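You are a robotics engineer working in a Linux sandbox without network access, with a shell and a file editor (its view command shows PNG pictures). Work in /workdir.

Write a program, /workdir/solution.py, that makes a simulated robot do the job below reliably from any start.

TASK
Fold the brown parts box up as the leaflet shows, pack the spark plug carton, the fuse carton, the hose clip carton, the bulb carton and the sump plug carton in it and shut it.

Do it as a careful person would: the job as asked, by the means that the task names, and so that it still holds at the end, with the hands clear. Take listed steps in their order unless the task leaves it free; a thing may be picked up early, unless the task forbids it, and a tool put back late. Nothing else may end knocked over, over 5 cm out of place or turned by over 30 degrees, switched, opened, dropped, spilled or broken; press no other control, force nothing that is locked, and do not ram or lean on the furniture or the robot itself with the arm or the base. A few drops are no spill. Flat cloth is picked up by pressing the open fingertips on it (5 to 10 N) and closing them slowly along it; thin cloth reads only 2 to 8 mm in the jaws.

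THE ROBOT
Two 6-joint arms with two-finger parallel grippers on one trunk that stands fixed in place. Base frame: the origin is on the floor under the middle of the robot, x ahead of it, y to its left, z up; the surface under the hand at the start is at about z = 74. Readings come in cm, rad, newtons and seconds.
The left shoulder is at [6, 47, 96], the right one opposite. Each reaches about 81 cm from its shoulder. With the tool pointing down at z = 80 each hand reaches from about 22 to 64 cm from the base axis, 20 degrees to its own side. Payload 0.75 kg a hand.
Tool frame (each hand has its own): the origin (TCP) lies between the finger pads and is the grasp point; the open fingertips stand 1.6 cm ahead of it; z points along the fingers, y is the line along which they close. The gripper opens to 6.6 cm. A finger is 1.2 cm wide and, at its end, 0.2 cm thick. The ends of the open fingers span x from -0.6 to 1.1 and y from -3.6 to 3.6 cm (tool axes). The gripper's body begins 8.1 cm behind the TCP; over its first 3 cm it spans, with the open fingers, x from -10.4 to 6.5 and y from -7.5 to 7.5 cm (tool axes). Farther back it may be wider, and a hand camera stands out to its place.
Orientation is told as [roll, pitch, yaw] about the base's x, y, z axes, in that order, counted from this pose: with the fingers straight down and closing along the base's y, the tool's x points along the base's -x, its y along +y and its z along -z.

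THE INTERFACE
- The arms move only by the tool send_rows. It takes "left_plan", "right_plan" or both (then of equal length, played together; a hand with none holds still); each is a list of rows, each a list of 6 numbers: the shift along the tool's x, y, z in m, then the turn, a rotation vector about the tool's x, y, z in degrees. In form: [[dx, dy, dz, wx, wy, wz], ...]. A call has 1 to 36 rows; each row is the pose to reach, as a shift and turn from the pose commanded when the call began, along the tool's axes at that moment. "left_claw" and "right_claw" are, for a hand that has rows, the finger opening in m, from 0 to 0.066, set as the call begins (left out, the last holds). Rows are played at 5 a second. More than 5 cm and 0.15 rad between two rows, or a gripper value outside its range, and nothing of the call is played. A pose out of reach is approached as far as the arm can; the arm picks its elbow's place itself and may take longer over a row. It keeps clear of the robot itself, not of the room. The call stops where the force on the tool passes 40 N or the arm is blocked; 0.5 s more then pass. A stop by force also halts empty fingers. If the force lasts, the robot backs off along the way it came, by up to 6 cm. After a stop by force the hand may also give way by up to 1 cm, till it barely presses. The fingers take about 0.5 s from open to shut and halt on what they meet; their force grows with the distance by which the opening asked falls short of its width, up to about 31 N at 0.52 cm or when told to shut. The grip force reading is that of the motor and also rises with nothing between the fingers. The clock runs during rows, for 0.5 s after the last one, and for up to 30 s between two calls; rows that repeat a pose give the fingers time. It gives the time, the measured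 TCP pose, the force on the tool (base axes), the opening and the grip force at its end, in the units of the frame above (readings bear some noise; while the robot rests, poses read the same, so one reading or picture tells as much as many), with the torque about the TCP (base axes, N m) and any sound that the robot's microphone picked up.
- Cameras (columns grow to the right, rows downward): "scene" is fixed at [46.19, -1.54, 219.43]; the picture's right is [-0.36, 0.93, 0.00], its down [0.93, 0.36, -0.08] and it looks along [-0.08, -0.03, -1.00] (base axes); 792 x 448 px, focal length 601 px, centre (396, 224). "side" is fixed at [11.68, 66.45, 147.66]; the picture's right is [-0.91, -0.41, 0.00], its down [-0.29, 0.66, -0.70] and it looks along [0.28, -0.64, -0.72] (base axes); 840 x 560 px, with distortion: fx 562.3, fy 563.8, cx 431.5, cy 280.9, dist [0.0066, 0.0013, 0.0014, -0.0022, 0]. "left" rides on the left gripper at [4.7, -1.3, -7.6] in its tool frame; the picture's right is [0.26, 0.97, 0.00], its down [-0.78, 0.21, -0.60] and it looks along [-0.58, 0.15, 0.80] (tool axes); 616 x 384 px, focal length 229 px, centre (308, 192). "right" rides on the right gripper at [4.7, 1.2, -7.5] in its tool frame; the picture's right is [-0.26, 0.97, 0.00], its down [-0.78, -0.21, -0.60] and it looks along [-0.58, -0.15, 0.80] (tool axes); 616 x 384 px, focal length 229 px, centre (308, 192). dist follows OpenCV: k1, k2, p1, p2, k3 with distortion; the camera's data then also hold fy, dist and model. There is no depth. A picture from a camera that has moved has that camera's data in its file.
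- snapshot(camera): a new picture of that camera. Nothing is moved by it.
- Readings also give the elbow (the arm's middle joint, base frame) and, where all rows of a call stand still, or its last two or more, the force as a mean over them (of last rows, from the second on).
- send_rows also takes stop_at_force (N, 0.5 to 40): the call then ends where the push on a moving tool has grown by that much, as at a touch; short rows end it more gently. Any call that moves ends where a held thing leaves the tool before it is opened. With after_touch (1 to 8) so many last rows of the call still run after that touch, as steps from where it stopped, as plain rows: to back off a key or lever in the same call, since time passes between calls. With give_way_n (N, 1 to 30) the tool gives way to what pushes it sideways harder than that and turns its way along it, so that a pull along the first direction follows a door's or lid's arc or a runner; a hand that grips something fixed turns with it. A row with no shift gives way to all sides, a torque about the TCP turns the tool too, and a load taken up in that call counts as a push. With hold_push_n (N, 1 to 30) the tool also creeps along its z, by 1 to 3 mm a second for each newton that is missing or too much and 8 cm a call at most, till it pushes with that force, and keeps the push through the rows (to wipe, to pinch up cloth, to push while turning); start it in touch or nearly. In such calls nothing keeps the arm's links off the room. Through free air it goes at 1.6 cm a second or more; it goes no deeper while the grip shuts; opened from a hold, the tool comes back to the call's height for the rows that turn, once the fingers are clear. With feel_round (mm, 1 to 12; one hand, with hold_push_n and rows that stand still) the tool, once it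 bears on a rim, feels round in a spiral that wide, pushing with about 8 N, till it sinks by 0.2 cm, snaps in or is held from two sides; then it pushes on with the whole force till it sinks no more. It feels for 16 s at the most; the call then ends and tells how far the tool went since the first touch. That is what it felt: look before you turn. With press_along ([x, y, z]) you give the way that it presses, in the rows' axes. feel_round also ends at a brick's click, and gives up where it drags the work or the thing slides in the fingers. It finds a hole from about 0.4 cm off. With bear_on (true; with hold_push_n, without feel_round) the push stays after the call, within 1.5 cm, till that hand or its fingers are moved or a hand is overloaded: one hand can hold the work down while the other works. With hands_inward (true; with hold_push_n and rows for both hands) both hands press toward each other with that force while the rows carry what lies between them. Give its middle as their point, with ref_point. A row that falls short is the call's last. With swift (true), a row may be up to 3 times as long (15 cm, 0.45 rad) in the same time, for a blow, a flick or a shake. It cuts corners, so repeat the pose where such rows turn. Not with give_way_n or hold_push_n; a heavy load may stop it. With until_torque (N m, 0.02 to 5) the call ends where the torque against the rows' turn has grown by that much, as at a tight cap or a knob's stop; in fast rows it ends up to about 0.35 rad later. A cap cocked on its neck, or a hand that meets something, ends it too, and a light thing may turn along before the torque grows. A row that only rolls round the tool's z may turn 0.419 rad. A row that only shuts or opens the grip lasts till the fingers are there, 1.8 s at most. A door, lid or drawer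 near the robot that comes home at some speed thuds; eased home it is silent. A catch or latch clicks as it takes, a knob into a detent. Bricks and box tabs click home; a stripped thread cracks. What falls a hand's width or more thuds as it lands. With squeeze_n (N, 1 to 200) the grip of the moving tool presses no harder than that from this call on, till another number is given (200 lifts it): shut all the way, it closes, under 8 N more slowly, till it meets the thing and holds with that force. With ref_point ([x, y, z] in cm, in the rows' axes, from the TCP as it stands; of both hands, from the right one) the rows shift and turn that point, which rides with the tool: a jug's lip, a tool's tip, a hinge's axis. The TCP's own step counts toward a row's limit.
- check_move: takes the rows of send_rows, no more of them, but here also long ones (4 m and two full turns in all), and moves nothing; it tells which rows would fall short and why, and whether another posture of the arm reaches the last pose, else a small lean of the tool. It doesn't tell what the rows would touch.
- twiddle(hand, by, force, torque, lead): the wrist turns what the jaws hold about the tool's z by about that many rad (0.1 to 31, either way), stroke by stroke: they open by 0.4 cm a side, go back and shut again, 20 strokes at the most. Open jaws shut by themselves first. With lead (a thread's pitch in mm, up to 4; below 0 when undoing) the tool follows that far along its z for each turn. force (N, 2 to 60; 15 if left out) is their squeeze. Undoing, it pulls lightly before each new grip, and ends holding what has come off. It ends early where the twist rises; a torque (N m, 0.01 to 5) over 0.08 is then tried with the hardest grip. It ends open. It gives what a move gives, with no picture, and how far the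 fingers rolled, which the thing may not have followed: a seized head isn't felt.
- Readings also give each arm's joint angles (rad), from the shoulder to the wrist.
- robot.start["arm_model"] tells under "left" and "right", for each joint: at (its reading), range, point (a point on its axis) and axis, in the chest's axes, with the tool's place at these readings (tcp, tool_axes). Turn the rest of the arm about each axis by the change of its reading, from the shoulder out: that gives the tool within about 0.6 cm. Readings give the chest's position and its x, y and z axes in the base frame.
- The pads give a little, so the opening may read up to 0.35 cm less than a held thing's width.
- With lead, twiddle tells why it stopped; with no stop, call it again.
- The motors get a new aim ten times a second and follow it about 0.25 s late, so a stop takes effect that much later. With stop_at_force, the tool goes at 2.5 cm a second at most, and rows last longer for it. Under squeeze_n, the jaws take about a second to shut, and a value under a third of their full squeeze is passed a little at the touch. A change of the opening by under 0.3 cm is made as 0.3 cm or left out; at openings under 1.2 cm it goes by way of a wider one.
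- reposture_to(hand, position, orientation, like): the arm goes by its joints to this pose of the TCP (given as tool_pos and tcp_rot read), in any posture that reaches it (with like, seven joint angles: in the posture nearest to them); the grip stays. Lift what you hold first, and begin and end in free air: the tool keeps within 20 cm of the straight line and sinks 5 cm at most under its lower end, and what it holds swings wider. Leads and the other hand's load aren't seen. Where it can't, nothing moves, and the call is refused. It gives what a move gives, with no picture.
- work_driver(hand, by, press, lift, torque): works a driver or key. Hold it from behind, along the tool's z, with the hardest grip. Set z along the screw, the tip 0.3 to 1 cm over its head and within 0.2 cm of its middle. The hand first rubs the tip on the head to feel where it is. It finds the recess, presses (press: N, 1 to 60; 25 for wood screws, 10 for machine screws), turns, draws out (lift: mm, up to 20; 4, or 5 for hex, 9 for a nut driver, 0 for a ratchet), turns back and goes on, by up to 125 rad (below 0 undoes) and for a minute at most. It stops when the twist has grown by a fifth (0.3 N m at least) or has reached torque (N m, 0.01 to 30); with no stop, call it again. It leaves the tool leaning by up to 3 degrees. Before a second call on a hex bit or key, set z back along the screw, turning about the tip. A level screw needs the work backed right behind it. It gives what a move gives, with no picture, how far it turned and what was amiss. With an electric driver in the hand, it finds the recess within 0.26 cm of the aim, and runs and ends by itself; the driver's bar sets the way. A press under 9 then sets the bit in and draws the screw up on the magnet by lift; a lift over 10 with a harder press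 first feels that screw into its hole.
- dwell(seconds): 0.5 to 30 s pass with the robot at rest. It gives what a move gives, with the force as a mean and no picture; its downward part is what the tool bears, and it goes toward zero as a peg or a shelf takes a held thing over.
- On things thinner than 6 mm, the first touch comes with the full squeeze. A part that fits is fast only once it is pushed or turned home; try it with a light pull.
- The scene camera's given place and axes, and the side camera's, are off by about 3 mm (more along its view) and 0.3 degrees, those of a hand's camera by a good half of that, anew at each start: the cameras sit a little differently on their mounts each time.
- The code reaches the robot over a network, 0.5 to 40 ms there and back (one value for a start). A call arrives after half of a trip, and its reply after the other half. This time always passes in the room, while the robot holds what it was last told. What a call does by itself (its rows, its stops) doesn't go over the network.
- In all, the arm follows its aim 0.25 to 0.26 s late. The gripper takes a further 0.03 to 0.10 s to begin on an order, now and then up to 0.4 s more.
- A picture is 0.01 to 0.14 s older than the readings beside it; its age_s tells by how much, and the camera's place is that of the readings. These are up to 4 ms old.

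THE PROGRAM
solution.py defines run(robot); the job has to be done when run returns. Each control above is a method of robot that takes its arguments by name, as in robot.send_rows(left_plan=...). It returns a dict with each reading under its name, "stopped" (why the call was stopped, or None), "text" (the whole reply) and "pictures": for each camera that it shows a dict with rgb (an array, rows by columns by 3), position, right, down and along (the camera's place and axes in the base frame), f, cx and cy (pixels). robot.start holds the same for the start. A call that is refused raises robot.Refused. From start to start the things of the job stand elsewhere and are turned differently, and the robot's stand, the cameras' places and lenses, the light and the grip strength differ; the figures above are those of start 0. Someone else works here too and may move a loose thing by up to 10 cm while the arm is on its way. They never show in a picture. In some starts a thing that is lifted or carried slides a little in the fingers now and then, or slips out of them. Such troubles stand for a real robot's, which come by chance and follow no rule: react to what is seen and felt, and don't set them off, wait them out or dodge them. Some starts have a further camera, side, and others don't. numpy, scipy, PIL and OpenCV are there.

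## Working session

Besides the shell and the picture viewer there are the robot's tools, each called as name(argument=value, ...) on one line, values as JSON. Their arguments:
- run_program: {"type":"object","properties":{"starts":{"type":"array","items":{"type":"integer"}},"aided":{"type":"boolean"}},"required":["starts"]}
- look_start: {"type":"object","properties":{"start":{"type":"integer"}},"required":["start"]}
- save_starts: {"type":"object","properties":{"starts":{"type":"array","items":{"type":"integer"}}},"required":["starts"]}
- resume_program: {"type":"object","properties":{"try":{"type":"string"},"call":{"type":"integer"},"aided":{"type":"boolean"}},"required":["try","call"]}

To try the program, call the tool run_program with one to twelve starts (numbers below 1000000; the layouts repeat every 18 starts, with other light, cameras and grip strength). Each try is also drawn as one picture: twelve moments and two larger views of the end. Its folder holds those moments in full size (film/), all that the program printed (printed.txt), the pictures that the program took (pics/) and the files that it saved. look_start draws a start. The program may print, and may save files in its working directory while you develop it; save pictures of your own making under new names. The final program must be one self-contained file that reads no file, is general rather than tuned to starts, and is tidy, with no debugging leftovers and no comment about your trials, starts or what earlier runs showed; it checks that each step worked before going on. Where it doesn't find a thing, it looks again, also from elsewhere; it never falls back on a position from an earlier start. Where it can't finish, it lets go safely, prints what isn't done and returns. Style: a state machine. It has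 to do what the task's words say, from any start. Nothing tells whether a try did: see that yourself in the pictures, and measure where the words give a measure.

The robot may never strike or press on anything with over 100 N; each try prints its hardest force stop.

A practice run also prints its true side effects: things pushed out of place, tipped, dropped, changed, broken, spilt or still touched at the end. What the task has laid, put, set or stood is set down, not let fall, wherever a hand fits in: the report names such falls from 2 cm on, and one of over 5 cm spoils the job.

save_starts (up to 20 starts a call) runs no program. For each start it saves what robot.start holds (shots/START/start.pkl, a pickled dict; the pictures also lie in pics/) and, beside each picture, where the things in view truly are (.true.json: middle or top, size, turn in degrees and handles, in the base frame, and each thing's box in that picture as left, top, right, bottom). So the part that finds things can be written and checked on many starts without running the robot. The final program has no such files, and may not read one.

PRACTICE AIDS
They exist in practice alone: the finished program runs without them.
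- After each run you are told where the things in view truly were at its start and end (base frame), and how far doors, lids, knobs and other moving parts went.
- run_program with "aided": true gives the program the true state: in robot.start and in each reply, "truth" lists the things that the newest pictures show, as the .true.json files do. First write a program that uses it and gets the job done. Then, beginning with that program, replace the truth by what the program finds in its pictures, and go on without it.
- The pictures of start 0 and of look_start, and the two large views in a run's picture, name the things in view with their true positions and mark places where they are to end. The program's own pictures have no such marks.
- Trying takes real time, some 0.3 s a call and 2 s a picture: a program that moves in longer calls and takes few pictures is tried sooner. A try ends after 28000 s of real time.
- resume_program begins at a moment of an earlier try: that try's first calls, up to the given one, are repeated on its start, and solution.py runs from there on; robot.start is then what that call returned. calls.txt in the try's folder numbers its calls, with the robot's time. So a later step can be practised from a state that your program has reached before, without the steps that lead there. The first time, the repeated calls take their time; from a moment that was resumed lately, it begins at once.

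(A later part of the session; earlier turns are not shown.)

```bash
cd /workdir; cat src/a_*.py src/c_*.py
```

```text
"""Fold the parts box, pack the five cartons and shut the lid.

Lengths are in cm, forces in N, hinge and tool angles in degrees, joint angles in rad.
"""
import copy
import math
import re
from collections import Counter, namedtuple
from enum import Enum
from functools import partial
from itertools import product

import cv2
import numpy as np
from scipy.optimize import least_squares
from scipy.spatial import cKDTree
from scipy.spatial.transform import Rotation

TABLE = 74.0
HANDS = ('left', 'right')
X, Y, Z = np.eye(3)


class Trouble(Exception):
    """A step did not work out; it may be tried again."""


# ---------------------------------------------------------------- geometry

Pose = namedtuple('Pose', 'p R')


def vec(*values):
    return np.array(values, float)


def unit(v):
    return v / (np.linalg.norm(v, axis=-1, keepdims=True) + 1e-12)


def dot(a, b):
    return (a * b).sum(-1)


def cos(degrees):
    return math.cos(math.radians(degrees))


def sin(degrees):
    return math.sin(math.radians(degrees))


def wrap(rad):
    return (rad + math.pi) % (2 * math.pi) - math.pi


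def rot(rotvec):
    """Rotation matrix of a rotation vector in rad."""
    return cv2.Rodrigues(np.asarray(rotvec, float))[0]


def rotvec(R):
    return Rotation.from_matrix(R).as_rotvec()


def turn_between(a, b):
    return math.acos(np.clip((np.trace(a.T @ b) - 1) / 2, -1, 1))


def frame(z, x):
    """Right-handed axes with the given z, and x as near to the given one as can be."""
    z = unit(z)
    x = unit(x - z * (z @ x))
    return np.column_stack([x, np.cross(z, x), z])


def lean(degrees, toward):
    """Direction of fingers that point down while the gripper's body leans toward a side."""
    return -Z * cos(degrees) - unit(toward) * sin(degrees)


def grid(*spans, step):
    """Points that fill a block, given its (low, high) span along each axis."""
    axes = [np.linspace(low, high, int((high - low) / step) + 2) for low, high in spans]
    return np.stack(np.meshgrid(*axes), -1).reshape(-1, len(spans))


# ---------------------------------------------------------------- the arms

OPEN = 6.6
FINGERTIP = vec(0.25, 0, 1.6)
FINGERTIP_CORNERS = np.array([(0.85, -OPEN / 2, 1.6), (0.85, OPEN / 2, 1.6)])
TOOL_DOWN = np.diag([-1.0, 1.0, -1.0])
LINKS = np.array([(0, 0, 0), (5.955, 0, 30), (0, 0, 30), (0, 0, 0), (0, 0, 0), (0, 0, 19.97)])
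JOINT_RANGE = np.array([(-3.05, 3.05), (-1.81, 1.22), (0.04, 3.1), (-3.05, 3.05), (-1.83, 2.19), (-3.05, 3.05)])
STIFFNESS = vec(43, 265, 227, 30, 80, 20)  # N m / rad
SAG = vec(0, 0.00185, 0.0015, 0.01, 0.0035, 0)  # rad per N m of the arm's own weight
FRICTION = vec(0.0045, 0.002, 0.007, 0.003, 0.0025, 0.003)  # rad by which a joint trails its aim
FRICTION_GAIN = vec(0, 0.001, 0, 0, 0, 0)

Plan = namedtuple('Plan', 'arm rows claw push learn')


def gripper_points(gap):
    """Points on the gripper in its tool frame: rail, both cameras, wrist and fingers."""
    blocks = (((-1.5, 2), (-7.5, 7.5), (-10, -7.2)), ((2, 6.8), (-2.6, 2.6), (-10, -7.2)),
              ((-11.2, -6.5), (-2.2, 2.2), (-13.3, -9)), ((-3, 3), (-3, 3), (-22, -10)))
    fingers = [(0.25 + across * min(0.6 + 0.32 * up, 2.7),
                side * (gap / 2 + 0.07 * up + outer * min(0.2 + 0.43 * up, 2.4)), 1.6 - up)
               for up in np.arange(0, 8.9, 0.55) for across in (-1, 0, 1) for side in (-1, 1) for outer in (0, 1)]
    return np.vstack([grid(*block, step=1.5) for block in blocks] + [fingers])


class Arm:
    """One arm: its kinematics, its calibration, and aims that make up for its soft joints."""

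    def __init__(self, name, reply):
        self.name, self.side = name, 1 if name == 'left' else -1
        self.shoulder = vec(6, 47 * self.side, 96)
        self.joint_axes = np.array([-self.side * Z, Y, Y, -self.side * Z, Y, -self.side * Z])
        self.offset = np.zeros(6)  # true joint angles less the readings
        self.mount = np.zeros(6)  # shift and turn of the camera on the tool
        self.read(reply)
        self.restart()

    def read(self, reply):
        turn = Rotation.from_euler('xyz', reply[self.name + '_tcp_rot']).as_matrix()
        self.reading = Pose(vec(*reply[self.name + '_tool_pos']), turn @ TOOL_DOWN)
        self.q = np.delete(reply[self.name + '_joint angles'], 2)
        implied = self.inverse(self.reading)
        if implied is not None and abs(implied - self.q).max() < 0.004:
            self.q = (self.q + implied) / 2
        self.force = vec(*reply[self.name + '_ft_force'])
        self.gap = reply[self.name + '_finger_gap']

    def restart(self):
        """Take the place where the arm stands as its aim, as the robot does after a stop."""
        self.wanted, self.goal = self.q, self.pose
        self.sent = self.q + self.lag(self.q, 0)
        self.bias, self.heading, self.push = np.zeros(6), np.zeros(6), np.zeros(3)

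    def chain(self, q):
        """The tool's pose, and each joint's axis and a point on it."""
        p, R, axes, pivots = self.shoulder, np.eye(3), [], []
        for angle, axis, link in zip(q, self.joint_axes, LINKS):
            axes.append(R @ axis)
            pivots.append(p)
            R = R @ rot(axis * angle)
            p = p + R @ link
        return Pose(p, R), np.array(axes), np.array(pivots)

    def forward(self, q):
        return self.chain(q)[0]

    @property
    def pose(self):
        return self.forward(self.q + self.offset)

    def wrist(self, pose):
        return pose.p - pose.R @ LINKS[5] - self.shoulder

    def inverse(self, pose):
        wrist, upper, lower = self.wrist(pose), np.linalg.norm(LINKS[1]), LINKS[2, 2]
        bend = (wrist @ wrist - upper ** 2 - lower ** 2) / (2 * upper * lower)
        if abs(bend) > 1:
            return None
        bend, crook = math.acos(bend), math.atan2(LINKS[1, 0], LINKS[1, 2])
        swing = math.atan2(wrist[1], wrist[0])
        tip = (math.atan2(math.hypot(*wrist[:2]), wrist[2]) - crook
               - math.atan2(lower * math.sin(bend), upper + lower * math.cos(bend)))
        M = (rot(Z * swing) @ rot(Y * (tip + bend + crook))).T @ pose.R
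        return vec(swing, tip, bend + crook, math.atan2(M[1, 2], M[0, 2]), math.acos(np.clip(M[2, 2], -1, 1)),
                   math.atan2(M[2, 1], -M[2, 0])) * self.joint_axes.sum(1)

    def reaches(self, pose, margin=0.0):
        q = self.inverse(pose)
        return q is not None and (abs(q - self.offset - JOINT_RANGE.mean(1)) < np.ptp(JOINT_RANGE, 1) / 2 - margin).all()

    def solve(self, pose):
        """Joint readings at which the tool truly has a pose."""
        if not self.reaches(pose):
            raise Trouble(f'the {self.name} arm cannot reach {np.round(pose.p).tolist()}')
        return self.inverse(pose) - self.offset

    def raised(self, pose, height):
        """A pose lifted by a height, and drawn toward the shoulder if it would be too far."""
        wrist = self.wrist(pose) + Z * height
        excess = max(0, math.hypot(*wrist[:2]) - math.sqrt(58 ** 2 - wrist[2] ** 2))
        return Pose(pose.p + Z * height - unit(wrist * [1, 1, 0]) * excess, pose.R)

    def lag(self, q, heading):
        """How far the joints stay behind their aims, by weight and by friction."""
        (p, R), axes, pivots = self.chain(q)
        load = np.zeros(6)
        for mass, centre, joints in ((1.2, pivots[2], 2), (0.9, pivots[3], 3), (0.9, p - R @ [1, 0, 12], 6)):
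            load[:joints] += mass * 0.098 * np.cross(axes[:joints], centre - pivots[:joints])[:, 2]
        return SAG * load + heading * (FRICTION + FRICTION_GAIN * abs(load))

    def aim(self, q, push):
        """Joint aims that bring the arm to q and let its fingertips push with a force there."""
        self.heading = np.clip(self.heading + (q - self.wanted) / 0.002, -1, 1)
        self.wanted = q
        (p, R), axes, pivots = self.chain(q)
        torque = np.cross(axes, p + R @ FINGERTIP - pivots) @ push / 100
        aims = q + self.lag(q, self.heading) + self.bias + torque / STIFFNESS
        return aims.clip(JOINT_RANGE[:, 0] + 0.012, JOINT_RANGE[:, 1] - 0.012)

    def line(self, poses, step=1.0, turn=0.1, rest=0, claw=None, push=None, learn=False):
        """Plan straight moves through poses, so many cm and rad a row, then some rows of rest."""
        rows, a = [], self.goal
        for b in poses:
            count = math.ceil(max(1, np.linalg.norm(b.p - a.p) / step, turn_between(a.R, b.R) / turn))
            whole = rotvec(a.R.T @ b.R)
            for share in np.arange(1, count + 1) / count:
                rows.append(self.solve(Pose(a.p + (b.p - a.p) * share, a.R @ rot(whole * share))))
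            a = b
        self.goal = a
        return Plan(self, rows + rows[-1:] * rest, claw, push, learn)

    def swing(self, pose, rest=0, claw=None):
        """Plan a move through free air in which all joints turn evenly."""
        followed = self.q + self.lag(self.q, self.heading)
        if not self.push.any() and np.linalg.norm(self.forward(followed).p - self.forward(self.sent).p) > 1.1:
            self.sent = followed  # the robot has cut an aim short
        way = self.solve(pose) - self.wanted
        poses = [self.forward(self.wanted + way * k / 8) for k in range(9)]
        count = math.ceil(8 * max(max(np.linalg.norm(a.p - b.p) / 3.5, turn_between(a.R, b.R) / 0.125, 0.1)
                                  for a, b in zip(poses, poses[1:])))
        self.goal, self.bias = pose, np.zeros(6)
        rows = [self.wanted + way * min(1, k / count) for k in range(1, count + rest + 1)]
        return Plan(self, rows, claw, np.zeros(3), False)

    def camera(self, on_tool, q):
        """The camera's true pose, from its told pose in the tool frame and the joint readings."""
        p, R = self.forward(q + self.offset)
        return Pose(p + R @ (on_tool.p + self.mount[:3]), R @ rot(self.mount[3:]) @ on_tool.R)


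class Rig:
    """Plays the arms' plans on the robot and takes its pictures."""

    def __init__(self, robot):
        self.robot = robot
        self.arms = [Arm(name, robot.start) for name in HANDS]
        self.scene_pose = None
        self.carrying = None  # the arm that holds a carton, and the pose in which it took it

    def take(self, reply):
        for arm in self.arms:
            arm.read(reply)
        return reply

    def dwell(self, seconds):
        self.take(self.robot.dwell(seconds=seconds))

    def reposture(self, arm, position):
        """Go to a place with the fingers down; afterwards the arm's aim is known exactly."""
        q = arm.inverse(Pose(position, TOOL_DOWN))
        self.take(self.robot.reposture_to(hand=arm.name, position=position.tolist(), orientation=[0, 0, 0],
                                          like=np.insert(q, 2, 0).tolist()))
        arm.restart()
        arm.sent = q

    def play(self, *plans, **options):
        count = max(len(plan.rows) for plan in plans)
        before = {plan.arm: plan.arm.q for plan in plans}
        aims = []
        for arm, rows, _, push, _ in plans:
            change = 0 if push is None else push - arm.push
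            aims.append([arm.sent] + [arm.aim(rows[min(k, len(rows) - 1)], arm.push + change * min(1, (k + 1) / min(count, 3)))
                                      for k in range(count)])
            arm.push = arm.push + change
        rows = self.subdivide(list(before), np.array(aims).swapaxes(0, 1))
        options.update({plan.arm.name + '_claw': plan.claw / 100 for plan in plans if plan.claw is not None})
        while rows:
            rows = rows[self.send(list(before), rows[:36], options):]
        for arm in (plan.arm for plan in plans if plan.learn):
            trailing = (abs(arm.q - before[arm]) > 0.004) & (abs(arm.heading) > 0.9)
            arm.bias += 0.8 * (arm.wanted - arm.q) * trailing

    @staticmethod
    def subdivide(arms, aims):
        """Rows of joint aims, with rows put in where a step is longer than the robot takes."""
        rows = []
        for a, b in zip(aims, aims[1:]):
            for count in range(1, 40):
                between = [a + (b - a) * k / count for k in range(count + 1)]
                poses = [[arm.forward(row[k]) for row in between] for k, arm in enumerate(arms)]
                if all(np.linalg.norm(m.p - n.p) < 4.5 and turn_between(m.R, n.R) < 0.14
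                       for each in poses for m, n in zip(each, each[1:])):
                    break
            rows += between[1:]
        return rows

    def send(self, arms, rows, options):
        """Send rows of joint aims as one call; tell how many of them are done with."""
        plans = {}
        for k, arm in enumerate(arms):
            p, R = arm.forward(arm.sent)
            plans[arm.name + '_plan'] = [[*(R.T @ (pose.p - p) / 100).tolist(), *np.degrees(rotvec(R.T @ pose.R)).tolist()]
                                         for pose in (arm.forward(row[k]) for row in rows)]
        reply = self.take(self.robot.send_rows(**plans, **options))
        for k, arm in enumerate(arms):
            arm.sent = rows[-1][k]
        if not reply['stopped']:
            return len(rows)
        lost_hold = 'left the tool' in reply['text']
        if self.carrying or not lost_hold:
            for arm in self.arms:
                arm.restart()
            raise Trouble(reply['stopped'])
        aims = np.array([arm.sent for arm in self.arms])
        for arm in self.arms:
            arm.sent = arm.q + arm.lag(arm.q, 0)
        done = int(re.search(r'in row (\d+)', reply['text'])[1])
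        aims[[self.arms.index(arm) for arm in arms]] = rows[min(done, len(rows)) - 1]
        self.send(self.arms, self.subdivide(self.arms, np.array([[arm.sent for arm in self.arms], aims]))[:36], {})
        return done

    def settle(self, arm, tolerance):
        """Shift the aims until the arm's readings meet its goal."""
        for _ in range(3):
            if np.linalg.norm(arm.pose.p - arm.goal.p) < tolerance:
                return
            if arm.force[2] > 14 and arm.pose.p[2] > arm.goal.p[2] + 0.4:
                raise Trouble(f'the {arm.name} hand has come down on something')
            short = arm.wanted - arm.q
            behind = short * arm.heading > 0
            beyond = ~behind & (abs(short) > 0.0012)
            arm.bias += short * (behind + 0.7 * beyond)
            arm.heading = np.where(beyond, np.sign(short), arm.heading)
            self.play(Plan(arm, [arm.wanted] * 2, None, None, False))

    def hand_picture(self, arm):
        picture = Picture(self.robot.snapshot(camera=arm.name)['pictures'][arm.name])
        (p, R), (eye, axes) = arm.reading, picture.pose
        picture.on_tool = Pose(R.T @ (eye - p), R.T @ axes)
        picture.pose = arm.camera(picture.on_tool, arm.q)
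        picture.slack = (0.5, 1.2) if np.linalg.norm(arm.push) > 3 else (0.15, 0.4)
        return picture

    def scene_picture(self):
        return Picture(self.robot.snapshot(camera='scene')['pictures']['scene'], self.scene_pose, (0.03, 0.03))

    def calibrate(self, sightings):
        """Fit joint offsets and camera mounts to each arm's sightings of the blank.

        Gives the shift and the turn about the origin's vertical by which the blank was misplaced.
        """
        def errors(values):
            shift, turn = vec(*values[24:26], 0), rot(Z * values[26])
            parts = [values / np.concatenate([np.repeat([0.03, 0.2, 0.004], [6, 3, 3])] * 2 + [[0.7, 0.7, 0.007]])]
            for arm, own, (views, tips) in zip(self.arms, values[:24].reshape(2, 12), sightings):
                arm.offset, arm.mount = own[:6], own[6:]
                for q, picture in views:
                    p, R = arm.camera(picture.on_tool, q)
                    parts += [(p - turn @ picture.pose.p - shift) / 0.08, rotvec(R @ (turn @ picture.pose.R).T) / 0.004]
                lens = copy.copy(picture)
                lens.pose = Pose(picture.on_tool.p + own[6:9], rot(own[9:]) @ picture.on_tool.R)
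                parts.append((lens.project(FINGERTIP_CORNERS) - tips).ravel() / 0.8)
            return np.concatenate(parts)

        values = least_squares(errors, np.zeros(27), loss='soft_l1', f_scale=2, x_scale='jac').x
        if np.median(abs(errors(values))) > 1.5:
            raise Trouble('the hand cameras disagree about the blank')
        for arm in self.arms:
            arm.goal = arm.forward(arm.wanted + arm.offset)
        return vec(*values[24:26], 0), values[26]
```

```bash
cd /workdir; cat src/d_*.py src/e_*.py
```

```text
# ---------------------------------------------------------------- moving about the bench

NO_PUSH = np.zeros(3)
PLATFORM_EDGE, PLATFORM_TOP = 18.0, 83.3  # the robot's own deck overhangs the bench
# Where the box is worked on, with y toward the front arm's side, and where hands come low around it.
Place = namedtuple('Place', 'x y room')
FOLDING_PLACE = Place(40.3, 3.6, (((-19, 19), (-24, 26)), ((-3.5, 10), (-34, 0)), ((-4.5, 4.5), (0, 38))))
LID_PLACE = FOLDING_PLACE._replace(y=4.2)
PACKING_PLACE = Place(35.5, 2.5, (((-4.5, 4.5), (0, 43)),))
ROOM_FOR_BLANK = (((-17.5, 17.5), (-15.5, 27)), ((-12, 12), (-21, 33.5)))
# Offset from the blank's middle, lean away from the arm, lean across, and roll, for the left hand.
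CALIBRATION_VIEWS = (((-3, 10, 15), 0.3, 0, 0), ((2, 8, 10), 0.5, 0.4, 70), ((-6, 6, 10), 0, -0.4, -70),
                     ((-3, 2, 10), 0.6, -0.3, -20), ((-2, 6, 9), 0.7, -0.6, 60), ((-4, 14, 11), 0, 0.3, 30))


class Workplace(Rig):
    """Knows where things are, and moves the hands in the box frame.

    The front arm is the one on the front wall's side, the rear arm the one on the lid's.
    """

    def __init__(self, robot):
        super().__init__(robot)
        self.box = self.bench = self.leaflet = None
        self.cartons = [Carton(name) for name in CARTONS]
        self.packed = []

    @property
    def front(self):
        return self.arms[self.box.mirror < 0]

    @property
    def rear(self):
        return self.arms[self.box.mirror > 0]

    def other(self, arm):
        return self.arms[arm is self.arms[0]]

    def tool(self, point, fingers, x=X, finger=None, gap=OPEN, depth=1.6):
        """The pose that brings to a point the middle between the fingers, or the finger on one side."""
        axes = self.box.axes
        R = frame(axes @ fingers, axes @ x)
        y = 0 if finger is None else gap / 2 * np.sign(R[:, 1] @ axes @ finger)
        return Pose(self.box.world(point) - R @ [FINGERTIP[0], y, depth], R)

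    def plan(self, arm, poses, push=None, **how):
        return arm.line(poses, push=None if push is None else self.box.axes @ push, **how)

    def go(self, arm, poses, push=None, **how):
        self.play(self.plan(arm, poses, push, **how))

    def swing(self, arm, pose, **how):
        self.play(arm.swing(pose, **how))

    def rise(self, arm, height, **how):
        self.go(arm, [arm.raised(arm.goal, height)], step=2.5, **how)

    def draw_back(self, arm, distance, **how):
        self.go(arm, [Pose(arm.goal.p - arm.goal.R[:, 2] * distance, arm.goal.R)], step=2.5, **how)

    def relax(self, arm):
        self.go(arm, [arm.goal], NO_PUSH, rest=2)

    def reach(self, arm, pose, above, claw, tolerance=0.15):
        """Come down on a pose from above and settle there."""
        self.swing(arm, arm.raised(pose, above), claw=claw)
        self.go(arm, [pose], step=2, rest=1, learn=True)
        self.settle(arm, tolerance)

    def pinch(self, arm, what):
        self.go(arm, [arm.goal], claw=0, rest=4)
        if not 0.08 < arm.gap < 0.6:
            raise Trouble(f'the fingers missed the {what}')

    def stand_by(self, arm, x=X):
        """Wait above the arm's own end of the blank."""
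        y, height = (-18, 11) if arm is self.front else (27, 11 + 22 * sin(self.box.angle['back']))
        self.swing(arm, self.tool((0, y, height), lean(22, y * Y), x))

    def hold_down(self, arm, y, tilt=30):
        """Press on the middle line of the box with closed fingers, so that it stays put."""
        def fingertips(z):
            return self.tool((0, y, z), lean(tilt, -Y if arm is self.front else Y))

        self.stand_by(self.other(arm))
        self.swing(arm, fingertips(9.5), claw=0, rest=1)
        self.check_box_unmoved()
        self.go(arm, [fingertips(1.5)], step=2, rest=1, learn=True)
        self.settle(arm, 0.3)
        self.go(arm, [fingertips(0.4)], step=0.3, rest=1)
        self.go(arm, [arm.goal], -22 * Z, rest=2)

    def let_go(self, arm, height=9):
        self.relax(arm)
        self.rise(arm, height)

    def stow(self, *arms):
        """Take hands out over the bench's ends, where they hide nothing."""
        for arm in arms:
            if arm.goal.p[2] < TABLE + 22:
                self.rise(arm, TABLE + 22 - arm.goal.p[2])
        self.play(*(arm.swing(Pose(vec(20, 66 * arm.side, 104), TOOL_DOWN), claw=OPEN) for arm in arms))

    def obstacles(self, but=None, box=None):
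        others = [each.points() for each in self.cartons if each is not but]
        return cKDTree(np.vstack([(box or self.box).surface()] + others))

    def crowding(self, arm, pose, gap, obstacles):
        """By how much the gripper comes too near to anything, at a pose and on the way down to it."""
        poses = [arm.raised(pose, height) for height in (3, 7)] + [pose]
        if not all(arm.reaches(each, 0.06) for each in poses):
            return math.inf
        shape = np.tile(gripper_points(gap), (len(poses), 1))
        points = np.vstack([each.p + gripper_points(gap) @ each.R.T for each in poses])
        (x, _, z), up = points.T, FINGERTIP[2] - shape[:, 2]
        on_leaflet = self.leaflet[map_index(points + X * (1.5 - 0.8 * (z - TABLE))[:, None])]
        distance = np.min([obstacles.query(points, distance_upper_bound=2)[0],
                           np.hypot((x - PLATFORM_EDGE).clip(0), (z - PLATFORM_TOP).clip(0)) - 0.3,
                           np.linalg.norm((points - arm.shoulder)[:, :2], axis=1) - 11,
                           np.where(up > 2, z - TABLE - 0.6, 2), np.where(on_leaflet, -1, 2)], 0)
        return np.max(0.35 + 0.07 * up.clip(0, 10) - distance)

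    def pressing(self, arm, tracks, obstacles):
        """Poses in which the closed fingertips press along the first of some tracks that they can.

        The obstacles are given for the beginning, the middle and the end of the way.
        """
        for points, tilt, swing in product(tracks, (22, 32, 10, 42, 50), (0, 30, -30, 60, -60, 90, -90)):
            R = frame(lean(tilt, rot(Z * math.radians(swing)) @ (arm.shoulder - points[0]) * [1, 1, 0]), -X)
            poses = [Pose(point - R @ FINGERTIP, R) for point in points]
            if all(self.crowding(arm, Pose(p + 0.3 * Z, R), 0, near) < 0.1 and arm.inverse(Pose(p, R))[4] > 0.35
                   for (p, _), near in zip((poses[0], poses[len(poses) // 2], poses[-1]), obstacles)):
                return poses
        raise Trouble(f'the {arm.name} hand cannot press at {np.round(tracks[0][0]).tolist()}')

    # ---- seeing

    def overviews(self):
        """Pictures of the bench: from the fixed cameras, then from the hands, which must be stowed."""
        yield self.scene_picture()
        if 'side' in self.robot.start['pictures']:
            yield Picture(self.robot.snapshot(camera='side')['pictures']['side'])
        for arm in self.arms:
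            for x, y in ((32, 40), (50, 36), (38, 14)):
                pose = Pose(vec(x, y * arm.side, TABLE), frame(lean(20, arm.side * Y), -X))
                self.swing(arm, arm.raised(pose, 24), claw=OPEN, rest=2)
                yield self.hand_picture(arm)
            self.stow(arm)

    def find_blank(self):
        self.bench, self.leaflet = bench_maps(self.scene_picture())
        for picture in self.overviews():
            box = Box(vec(FOLDING_PLACE.x, 0, TABLE), math.pi)
            if box.search(picture, np.radians(np.arange(0, 360, 3))):
                self.box = Box(box.centre, box.yaw)
                if self.box.fit([picture], shift=(2, 4)) > 0.5:
                    return
        raise Trouble('the blank is not to be seen')

    def sight_blank(self, arm):
        """Locate the hand's camera against the blank from several poses, and its fingertips."""
        views, pictures = [], []
        for offset, away, across, roll in CALIBRATION_VIEWS:
            point = self.box.centre + vec(*offset) * [1, arm.side, 1]
            out = unit((point - arm.shoulder) * [1, 1, 0])
            axes = frame(-Z + out * away + np.cross(Z, out) * across * arm.side,
                         rot(Z * math.radians(roll * arm.side)) @ -out)
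            self.swing(arm, arm.raised(Pose(point, axes), 0), claw=OPEN, rest=2)
            picture = self.hand_picture(arm)
            pictures.append(picture)
            expected = picture.project(arm.pose.p + FINGERTIP_CORNERS @ arm.pose.R.T)
            picture.slack = (2, 8)
            if self.box.fit([picture], shift=(1e-3, 1e-3), reaches=(40, 30, 20, 12, 8, 5, 4, 3, 3)) > 0.45:
                views.append((arm.q, picture))
        self.stow(arm)
        if len(views) < 4:
            raise Trouble(f'the {arm.name} camera does not find the blank')
        return views, fingertip_pixels(pictures, expected)

    def calibrate_on_blank(self):
        shift, turn = self.calibrate([self.sight_blank(arm) for arm in self.arms])
        self.box.centre, self.box.yaw = rot(Z * turn) @ self.box.centre + shift, self.box.yaw + turn
        scene = self.scene_picture()
        scene.slack = (0.35, 0.3)
        if self.box.fit([scene], shift=(1e-3, 1e-3), reaches=(8, 6, 4, 3, 3)) < 0.5:
            raise Trouble('the blank has been moved')
        self.scene_pose = scene.pose

    def find_cartons(self):
        """Locate every carton that is not packed yet; the hands must be stowed."""
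        missing = [carton for carton in self.cartons if carton not in self.packed]
        for picture in self.overviews():
            missing = [carton for carton in missing if not carton.search(picture, self.bench)]
            if not missing:
                return self.stow_all()
        raise Trouble(f'the {missing[0].name} carton is not to be seen')

    def stow_all(self, but=None):
        out = [arm for arm in self.arms if arm is not but and abs(arm.goal.p[1]) < 62]
        if out:
            self.stow(*out)

    def look(self, ranges=None, viewer=None):
        """Update the box's pose, and the angles of the hinges named with the range each may be in.

        If an angle stays in doubt, the viewer, a free hand, looks again from higher up.
        """
        ranges, pictures = ranges or {}, []
        for again in (False, True):
            if again:
                self.rise(viewer, 7, claw=OPEN, rest=1)
            pictures += [self.hand_picture(arm) for arm in self.arms if abs(arm.goal.p[1]) < 45]
            pictures.append(self.scene_picture())
            if self.box.fit(pictures, ignore=ranges) < 0.3:
                self.find_box_again(pictures, ranges)
            lead = min([self.box.scan(pictures, hinge, *span) for hinge, span in ranges.items()], default=99)
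            self.box.fit(pictures, loose=ranges, reaches=(5, 4, 3))
            if lead > 5 or viewer is None:
                break
        return self.box.angle

    def check_box_unmoved(self):
        centre, yaw = self.box.centre, self.box.yaw
        self.look()
        if np.linalg.norm(self.box.centre - centre) + 15 * abs(wrap(self.box.yaw - yaw)) > 2.5:
            raise Trouble('the box has been moved')

    def find_box_again(self, pictures, ranges):
        for picture in pictures[::-1]:
            box = copy.deepcopy(self.box)
            if (box.search(picture, box.yaw + np.radians(np.arange(-45, 46, 3)))
                    and box.fit(pictures, ignore=ranges, shift=(2, 5)) > 0.3):
                self.box = box
                return
        raise Trouble('the box is not to be seen')

    # ---- shifting the box

    def placed(self, place, share=1.0):
        """A copy of the box that has come a share of the way to a place, square to the robot."""
        box = copy.deepcopy(self.box)
        box.centre = box.centre + share * (vec(place.x, place.y * box.mirror, TABLE) - box.centre)
        box.yaw += share * wrap(math.pi * (box.mirror > 0) - box.yaw)
        return box

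    def is_at(self, place, slack, y):
        """Whether the box is square, and its middle line at some y near enough to where it should be."""
        goal = self.placed(place)
        off = goal.world(y * Y) - self.box.world(y * Y)
        return (abs(vec(*off[:2], math.degrees(goal.yaw - self.box.yaw))) < slack * vec(1.0, 1.1, 3.0)).all()

    def drag_box(self, place):
        """Press a fingertip of each hand on the card and slide it to a place."""
        boxes = [self.placed(place, share) for share in np.linspace(0, 1, 13)]
        obstacles = [self.obstacles(box=box) for box in boxes[::6]]
        front = (-3, 0, 3) if self.box.angle['front'] > 5 else (-15, -10, -3)
        front, rear = ((-3,), (5,)) if self.box.angle['back'] > 5 else (front, (24, 17, 10))
        paths = {arm: self.pressing(arm, [[box.world((0, y, 0.4)) for box in boxes] for y in choices], obstacles)
                 for arm, choices in ((self.front, front), (self.rear, rear))}
        for arm, path in paths.items():
            self.swing(arm, arm.raised(path[0], 10), claw=0)
        self.look()
        if np.linalg.norm(self.box.centre - boxes[0].centre) > 1.5:
            return
        self.play(*(arm.line([arm.raised(path[0], 1)], step=2, rest=1, learn=True) for arm, path in paths.items()))
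        self.play(*(arm.line(path[:1], step=0.3, rest=2, push=-8 * Z) for arm, path in paths.items()))
        ways = {arm: (path[-1].p - path[0].p) / max(0.7, np.linalg.norm(path[-1].p - path[0].p))
                for arm, path in paths.items()}
        self.play(*(arm.line(path[1:] + [Pose(path[-1].p + 0.3 * ways[arm], path[-1].R)], step=2, rest=1,
                             push=5 * ways[arm] - 11 * Z) for arm, path in paths.items()))
        self.box = boxes[-1]
        self.play(*(arm.line([arm.goal], rest=2, push=NO_PUSH) for arm in paths))
        self.play(*(arm.line([arm.raised(arm.goal, 11)], step=2.5) for arm in paths))
        self.look()

    def room_needed(self, place):
        """Map of where the blank slides on its way to a place, and where the hands come low there."""
        needed = np.zeros(MAP_POINTS.shape[:2], bool)
        for share in np.linspace(0, 1, 9):
            local = self.placed(place, share).local(MAP_POINTS)
            for (x0, x1), (y0, y1) in ROOM_FOR_BLANK + place.room * int(share):
                needed |= (local[..., 0] > x0) & (local[..., 0] < x1) & (local[..., 1] > y0) & (local[..., 1] < y1)
        return needed


# ---------------------------------------------------------------- handling the cartons

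# Each carton's middle on the floor of the box, and the way its length lies. The rim of the floor
# stays free for the lid's wings and flap.
SLOTS = {'spark plug': (-3.9, -2.7, X), 'fuse': (4.8, -2.55, X), 'hose clip': (-0.15, 2.9, Y),
         'bulb': (-5.0, 2.5, Y), 'sump plug': (5.0, 2.6, Y)}
Transfer = namedtuple('Transfer', 'cost arm grip gap source target')


def combine(outer, inner):
    return Pose(outer.p + outer.R @ inner.p, outer.R @ inner.R)


class CartonHandling(Workplace):
    """Picks cartons up and sets them down, on the bench or in the box."""

    def plan_transfer(self, carton, target, snug=0.1):
        """The best way to hold a carton so that it can be taken up and set down at a target."""
        obstacles, width, best = self.obstacles(carton), carton.size[1], Transfer(math.inf, *[None] * 5)

        def options(arm, pose, grip, gaps, limit):
            for each in (pose, Pose(pose.p, pose.R @ HALF_TURN)):
                tool = combine(each, grip)
                for gap in gaps:
                    crowding = self.crowding(arm, tool, gap, obstacles)
                    if crowding < limit:
                        strain = 0.15 * abs(arm.solve(tool)[5]) + max(0, np.linalg.norm(arm.wrist(tool)) - 56) / 3
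                        yield 4 * max(crowding, 0) + strain + gaps[0] - gap, gap, each

        for pitch in (0, 15, -15, 30, -30):
            R = rot(Y * math.radians(pitch)) @ TOOL_DOWN
            grip = Pose(Z * (carton.size[2] / 2 - 0.75) + R @ (0.8 * Z - FINGERTIP), R)
            for arm in self.arms:
                picks = list(options(arm, carton.pose, grip, (min(width + 2.2, OPEN), width + 1.2), 0.1))
                places = picks and list(options(arm, target, grip, (width + 0.5,), snug))
                if places:
                    pick, place = (min(each, key=lambda option: option[0]) for each in (picks, places))
                    cost = abs(pitch) / 25 + pick[0] + place[0]
                    if cost < best.cost:
                        best = Transfer(cost, arm, grip, pick[1], pick[2], place[2])
        return best if best.arm else None

    def travel(self, arm, pose, above, claw=None):
        """Go to some height above a pose, over whatever part of the box stands in between."""
        card, start = self.box.surface(), arm.goal
        way = np.linspace(start.p[:2], pose.p[:2], 20)
        beneath = card[cKDTree(way).query(card[:, :2])[0] < 8, 2]
        level = beneath.max(initial=TABLE + 2.5) + 4.5
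        if start.p[2] < level:
            self.rise(arm, level - start.p[2])
        self.swing(arm, arm.raised(pose, max(above, level - pose.p[2])), claw=claw)
        self.go(arm, [arm.raised(pose, above)], step=2, rest=2, learn=True)

    def spot(self, arm, carton):
        """Locate a carton with a hand's camera near where it should be; tell how far off it was."""
        expected = carton.pose.p
        if not (carton.search(self.hand_picture(arm), self.bench & around(expected, 13))
                or carton.search(self.scene_picture(), self.bench)):
            raise Trouble(f'the {carton.name} carton is not where it was')
        return np.linalg.norm(carton.pose.p - expected)

    def transfer(self, carton, plan):
        """Carry a carton as planned. False if it turns out to lie elsewhere, and is left alone."""
        arm, width = plan.arm, carton.size[1]
        self.stow_all(but=arm)
        carton.pose = plan.source
        self.travel(arm, combine(carton.pose, plan.grip), 7, plan.gap)
        if self.spot(arm, carton) > 1.2 or turn_between(carton.pose.R, plan.source.R) > 0.35:
            return False
        pick = combine(carton.pose, plan.grip)
        self.go(arm, [arm.raised(pick, 2.6)], step=2, rest=1, learn=True)
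        self.settle(arm, 0.15)
        self.go(arm, [pick], step=0.7, rest=1)
        self.go(arm, [pick], claw=0, rest=4)
        if abs(arm.gap - width + 0.15) > 0.45:
            self.rise(arm, 7, claw=plan.gap)
            return False
        held = (carton.pose.p - arm.pose.p) @ arm.pose.R
        self.carrying = arm, pick
        self.travel(arm, combine(plan.target, plan.grip), 7)
        if arm.gap < width - 0.7:
            raise Trouble(f'the {carton.name} carton slipped out')
        self.set_down(carton, plan, held)
        return True

    def set_down(self, carton, plan, held):
        """Lower a held carton onto its target by feel, since it may have slid down in the fingers."""
        arm, R = plan.arm, plan.target.R @ plan.grip.R
        nominal = Pose(plan.target.p - R @ (held * [1, 0, 1]), R)
        self.go(arm, [arm.raised(nominal, 2.8)], step=1.5, rest=1, learn=True)
        self.settle(arm, 0.12)
        for height in (1.3, 0.95, 0.6, 0.25, -0.1):
            place = arm.raised(nominal, height)
            self.go(arm, [place], step=0.5, rest=1)
            if arm.force[2] > 4.5:
                break
        self.carrying = None
        self.go(arm, [place], claw=carton.size[1] + 0.6, rest=3)
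        self.go(arm, [arm.raised(place, 2.5)], step=0.8)
        self.rise(arm, 6, rest=1)
        carton.pose = plan.target
        self.spot(arm, carton)

    def put_back(self):
        """Return a carton that is still in the fingers to where it was taken from."""
        (arm, pick), self.carrying = self.carrying, None
        if arm.gap > 1.5:
            self.travel(arm, pick, 4)
            self.go(arm, [pick], step=0.7, rest=2)

    def nearest_arm(self, carton):
        return self.arms[int(carton.pose.p[1] < 0)]

    def free_spots(self, carton, keep_free):
        """Poses on the bench with room for a carton and for fingers round it, the best first."""
        barred = keep_free | ~self.bench | (MAP_X < PLATFORM_EDGE + 5)[:, None]
        others = cKDTree(np.vstack([each.points()[:, :2] for each in self.cartons if each is not carton]))
        spots = MAP_POINTS[::4, ::4].reshape(-1, 3) + Z * carton.size[2] / 2
        spots = spots[np.linalg.norm((spots - self.nearest_arm(carton).shoulder)[:, :2], axis=1) < 56]
        with_margin = grid(*zip(-carton.size / 2 - 1, carton.size / 2 + 1), step=1.5)
        rated = []
        for axes in (carton.pose.R, np.eye(3), frame(Z, Y)):
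            covered = spots[:, None] + with_margin @ axes.T
            clearance = others.query(covered[..., :2])[0].min(1)
            cost = np.linalg.norm(spots - carton.pose.p, axis=1) + 10 * (2.4 - clearance).clip(0)
            rated += [(cost[k], Pose(spots[k], axes))
                      for k in np.flatnonzero((clearance > 0.8) & ~barred[map_index(covered)].any(1))]
        poses = []
        for _, pose in sorted(rated, key=lambda each: each[0]):
            if len(poses) < 12 and all(each.R is not pose.R or np.linalg.norm(each.p - pose.p) > 4.5 for each in poses):
                poses.append(pose)
        return poses

    def set_aside(self, carton, keep_free):
        """Move a carton to a free spot, or slide it into the open if the fingers can't get round it."""
        for spot in self.free_spots(carton, keep_free):
            plan = self.plan_transfer(carton, spot)
            if plan:
                return self.transfer(carton, plan)
        return self.slide(carton)

    def slide(self, carton):
        """Press a fingertip on a carton and draw it some way into the open, along its length lest it roll."""
        arm = self.nearest_arm(carton)
        obstacles, top = self.obstacles(carton), carton.pose.p + Z * carton.size[2] / 2
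        ways = [rot(Z * turn) @ carton.pose.R[:, 0] for turn in np.radians((0, 30, 150, 180, 210, 330))]

        def openness(shift):
            there = Pose(carton.pose.p + shift, carton.pose.R)
            points = carton.points(there)
            if not self.bench[map_index(points)].all():
                return -math.inf
            return min(obstacles.query(carton.points(Pose(carton.pose.p + shift / 3, there.R)))[0].min() * 3,
                       obstacles.query(points)[0].min(), points[:, 0].min() - PLATFORM_EDGE - 3,
                       (66 - np.linalg.norm((there.p - arm.shoulder)[:2])) / 2)

        shift = max((8 * way for way in ways), key=openness)
        top = top - 0.4 * carton.size[2] * unit(shift)
        press = self.pressing(arm, [[top, top + shift]], [obstacles] * 3)[0]
        self.stow_all(but=arm)
        self.travel(arm, press, 7, 0)
        before = carton.pose.p
        if self.spot(arm, carton) < 1.2:
            press = Pose(press.p + carton.pose.p - before, press.R)
            self.reach(arm, arm.raised(press, 1), 2, 0)
            self.go(arm, [press], step=0.3)
            self.play(arm.line([press], rest=2, push=-5 * Z))
            self.play(arm.line([Pose(press.p + shift, press.R)], step=0.7, rest=1, push=unit(shift) - 5 * Z))
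            self.let_go(arm, 7)
            carton.pose = Pose(carton.pose.p + shift, carton.pose.R)
            self.spot(arm, carton)

    def clear_room(self, place):
        """Set aside the cartons that are in the way of the box at a place, or on its way there."""
        needed = self.room_needed(place)
        keep_free = needed | self.room_needed(PACKING_PLACE)
        for _ in range(3 * len(self.cartons)):
            in_the_way = [carton for carton in self.cartons
                          if carton not in self.packed and needed[map_index(carton.points())].any()]
            if not in_the_way:
                return
            self.set_aside(in_the_way[0], keep_free)
        raise Trouble('cartons are still in the way')

    def bring_box_to(self, place, slack=1.0, y=0.0):
        """Clear the way and slide the box until the part that is worked on, at some y, is in reach."""
        for _ in range(4):
            self.clear_room(place)
            if self.is_at(place, slack, y):
                return
            self.drag_box(place)
        if not self.is_at(place, 2 * slack, y):
            raise Trouble('the box does not slide to its place')

    def lies_inside(self, carton):
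        local = self.box.local(carton.points())
        return abs(local[:, 0]).max() < 9.2 and -5.2 < local[:, 1].min() and local[:, 1].max() < 6.9

    def cartons_show(self):
        """Whether the cartons' colours can be seen from above inside the box."""
        picture = self.scene_picture()
        pixels = picture.project(self.box.world(grid((-8, 8), (-4.5, 5.5), (2.5, 2.6), step=0.5)))[None]
        return sum(picture.sample(colour, pixels).mean() for colour in ('green', 'red', 'blue')) > 0.02

    def slot(self, carton):
        """A carton's pose in the box; in the back row, midway between what stands before and behind it."""
        x, y, along = SLOTS[carton.name]
        if along is Y:
            things = self.box.local(np.vstack([self.box.surface()] + [each.points() for each in self.packed]))
            lane = things[(abs(things[:, 0] - x) < carton.size[1] / 2 + 0.3) & (things[:, 2] > 1), 1]
            y = np.clip((lane[lane < y].max() + lane[lane > y].min(initial=7)) / 2, y - 0.3, y + 0.4)
        return Pose(self.box.world((x, y, CARD + carton.size[2] / 2)), frame(Z, self.box.axes @ along))

    def pack_carton(self, carton):
        for _ in range(8):
            plan = self.plan_transfer(carton, self.slot(carton), snug=0.7)
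            if plan is None:
                self.set_aside(carton, self.room_needed(PACKING_PLACE))
            elif self.transfer(carton, plan):
                self.look()
                if self.lies_inside(carton):
                    return self.packed.append(carton)
        raise Trouble(f'the {carton.name} carton does not go into the box')
```

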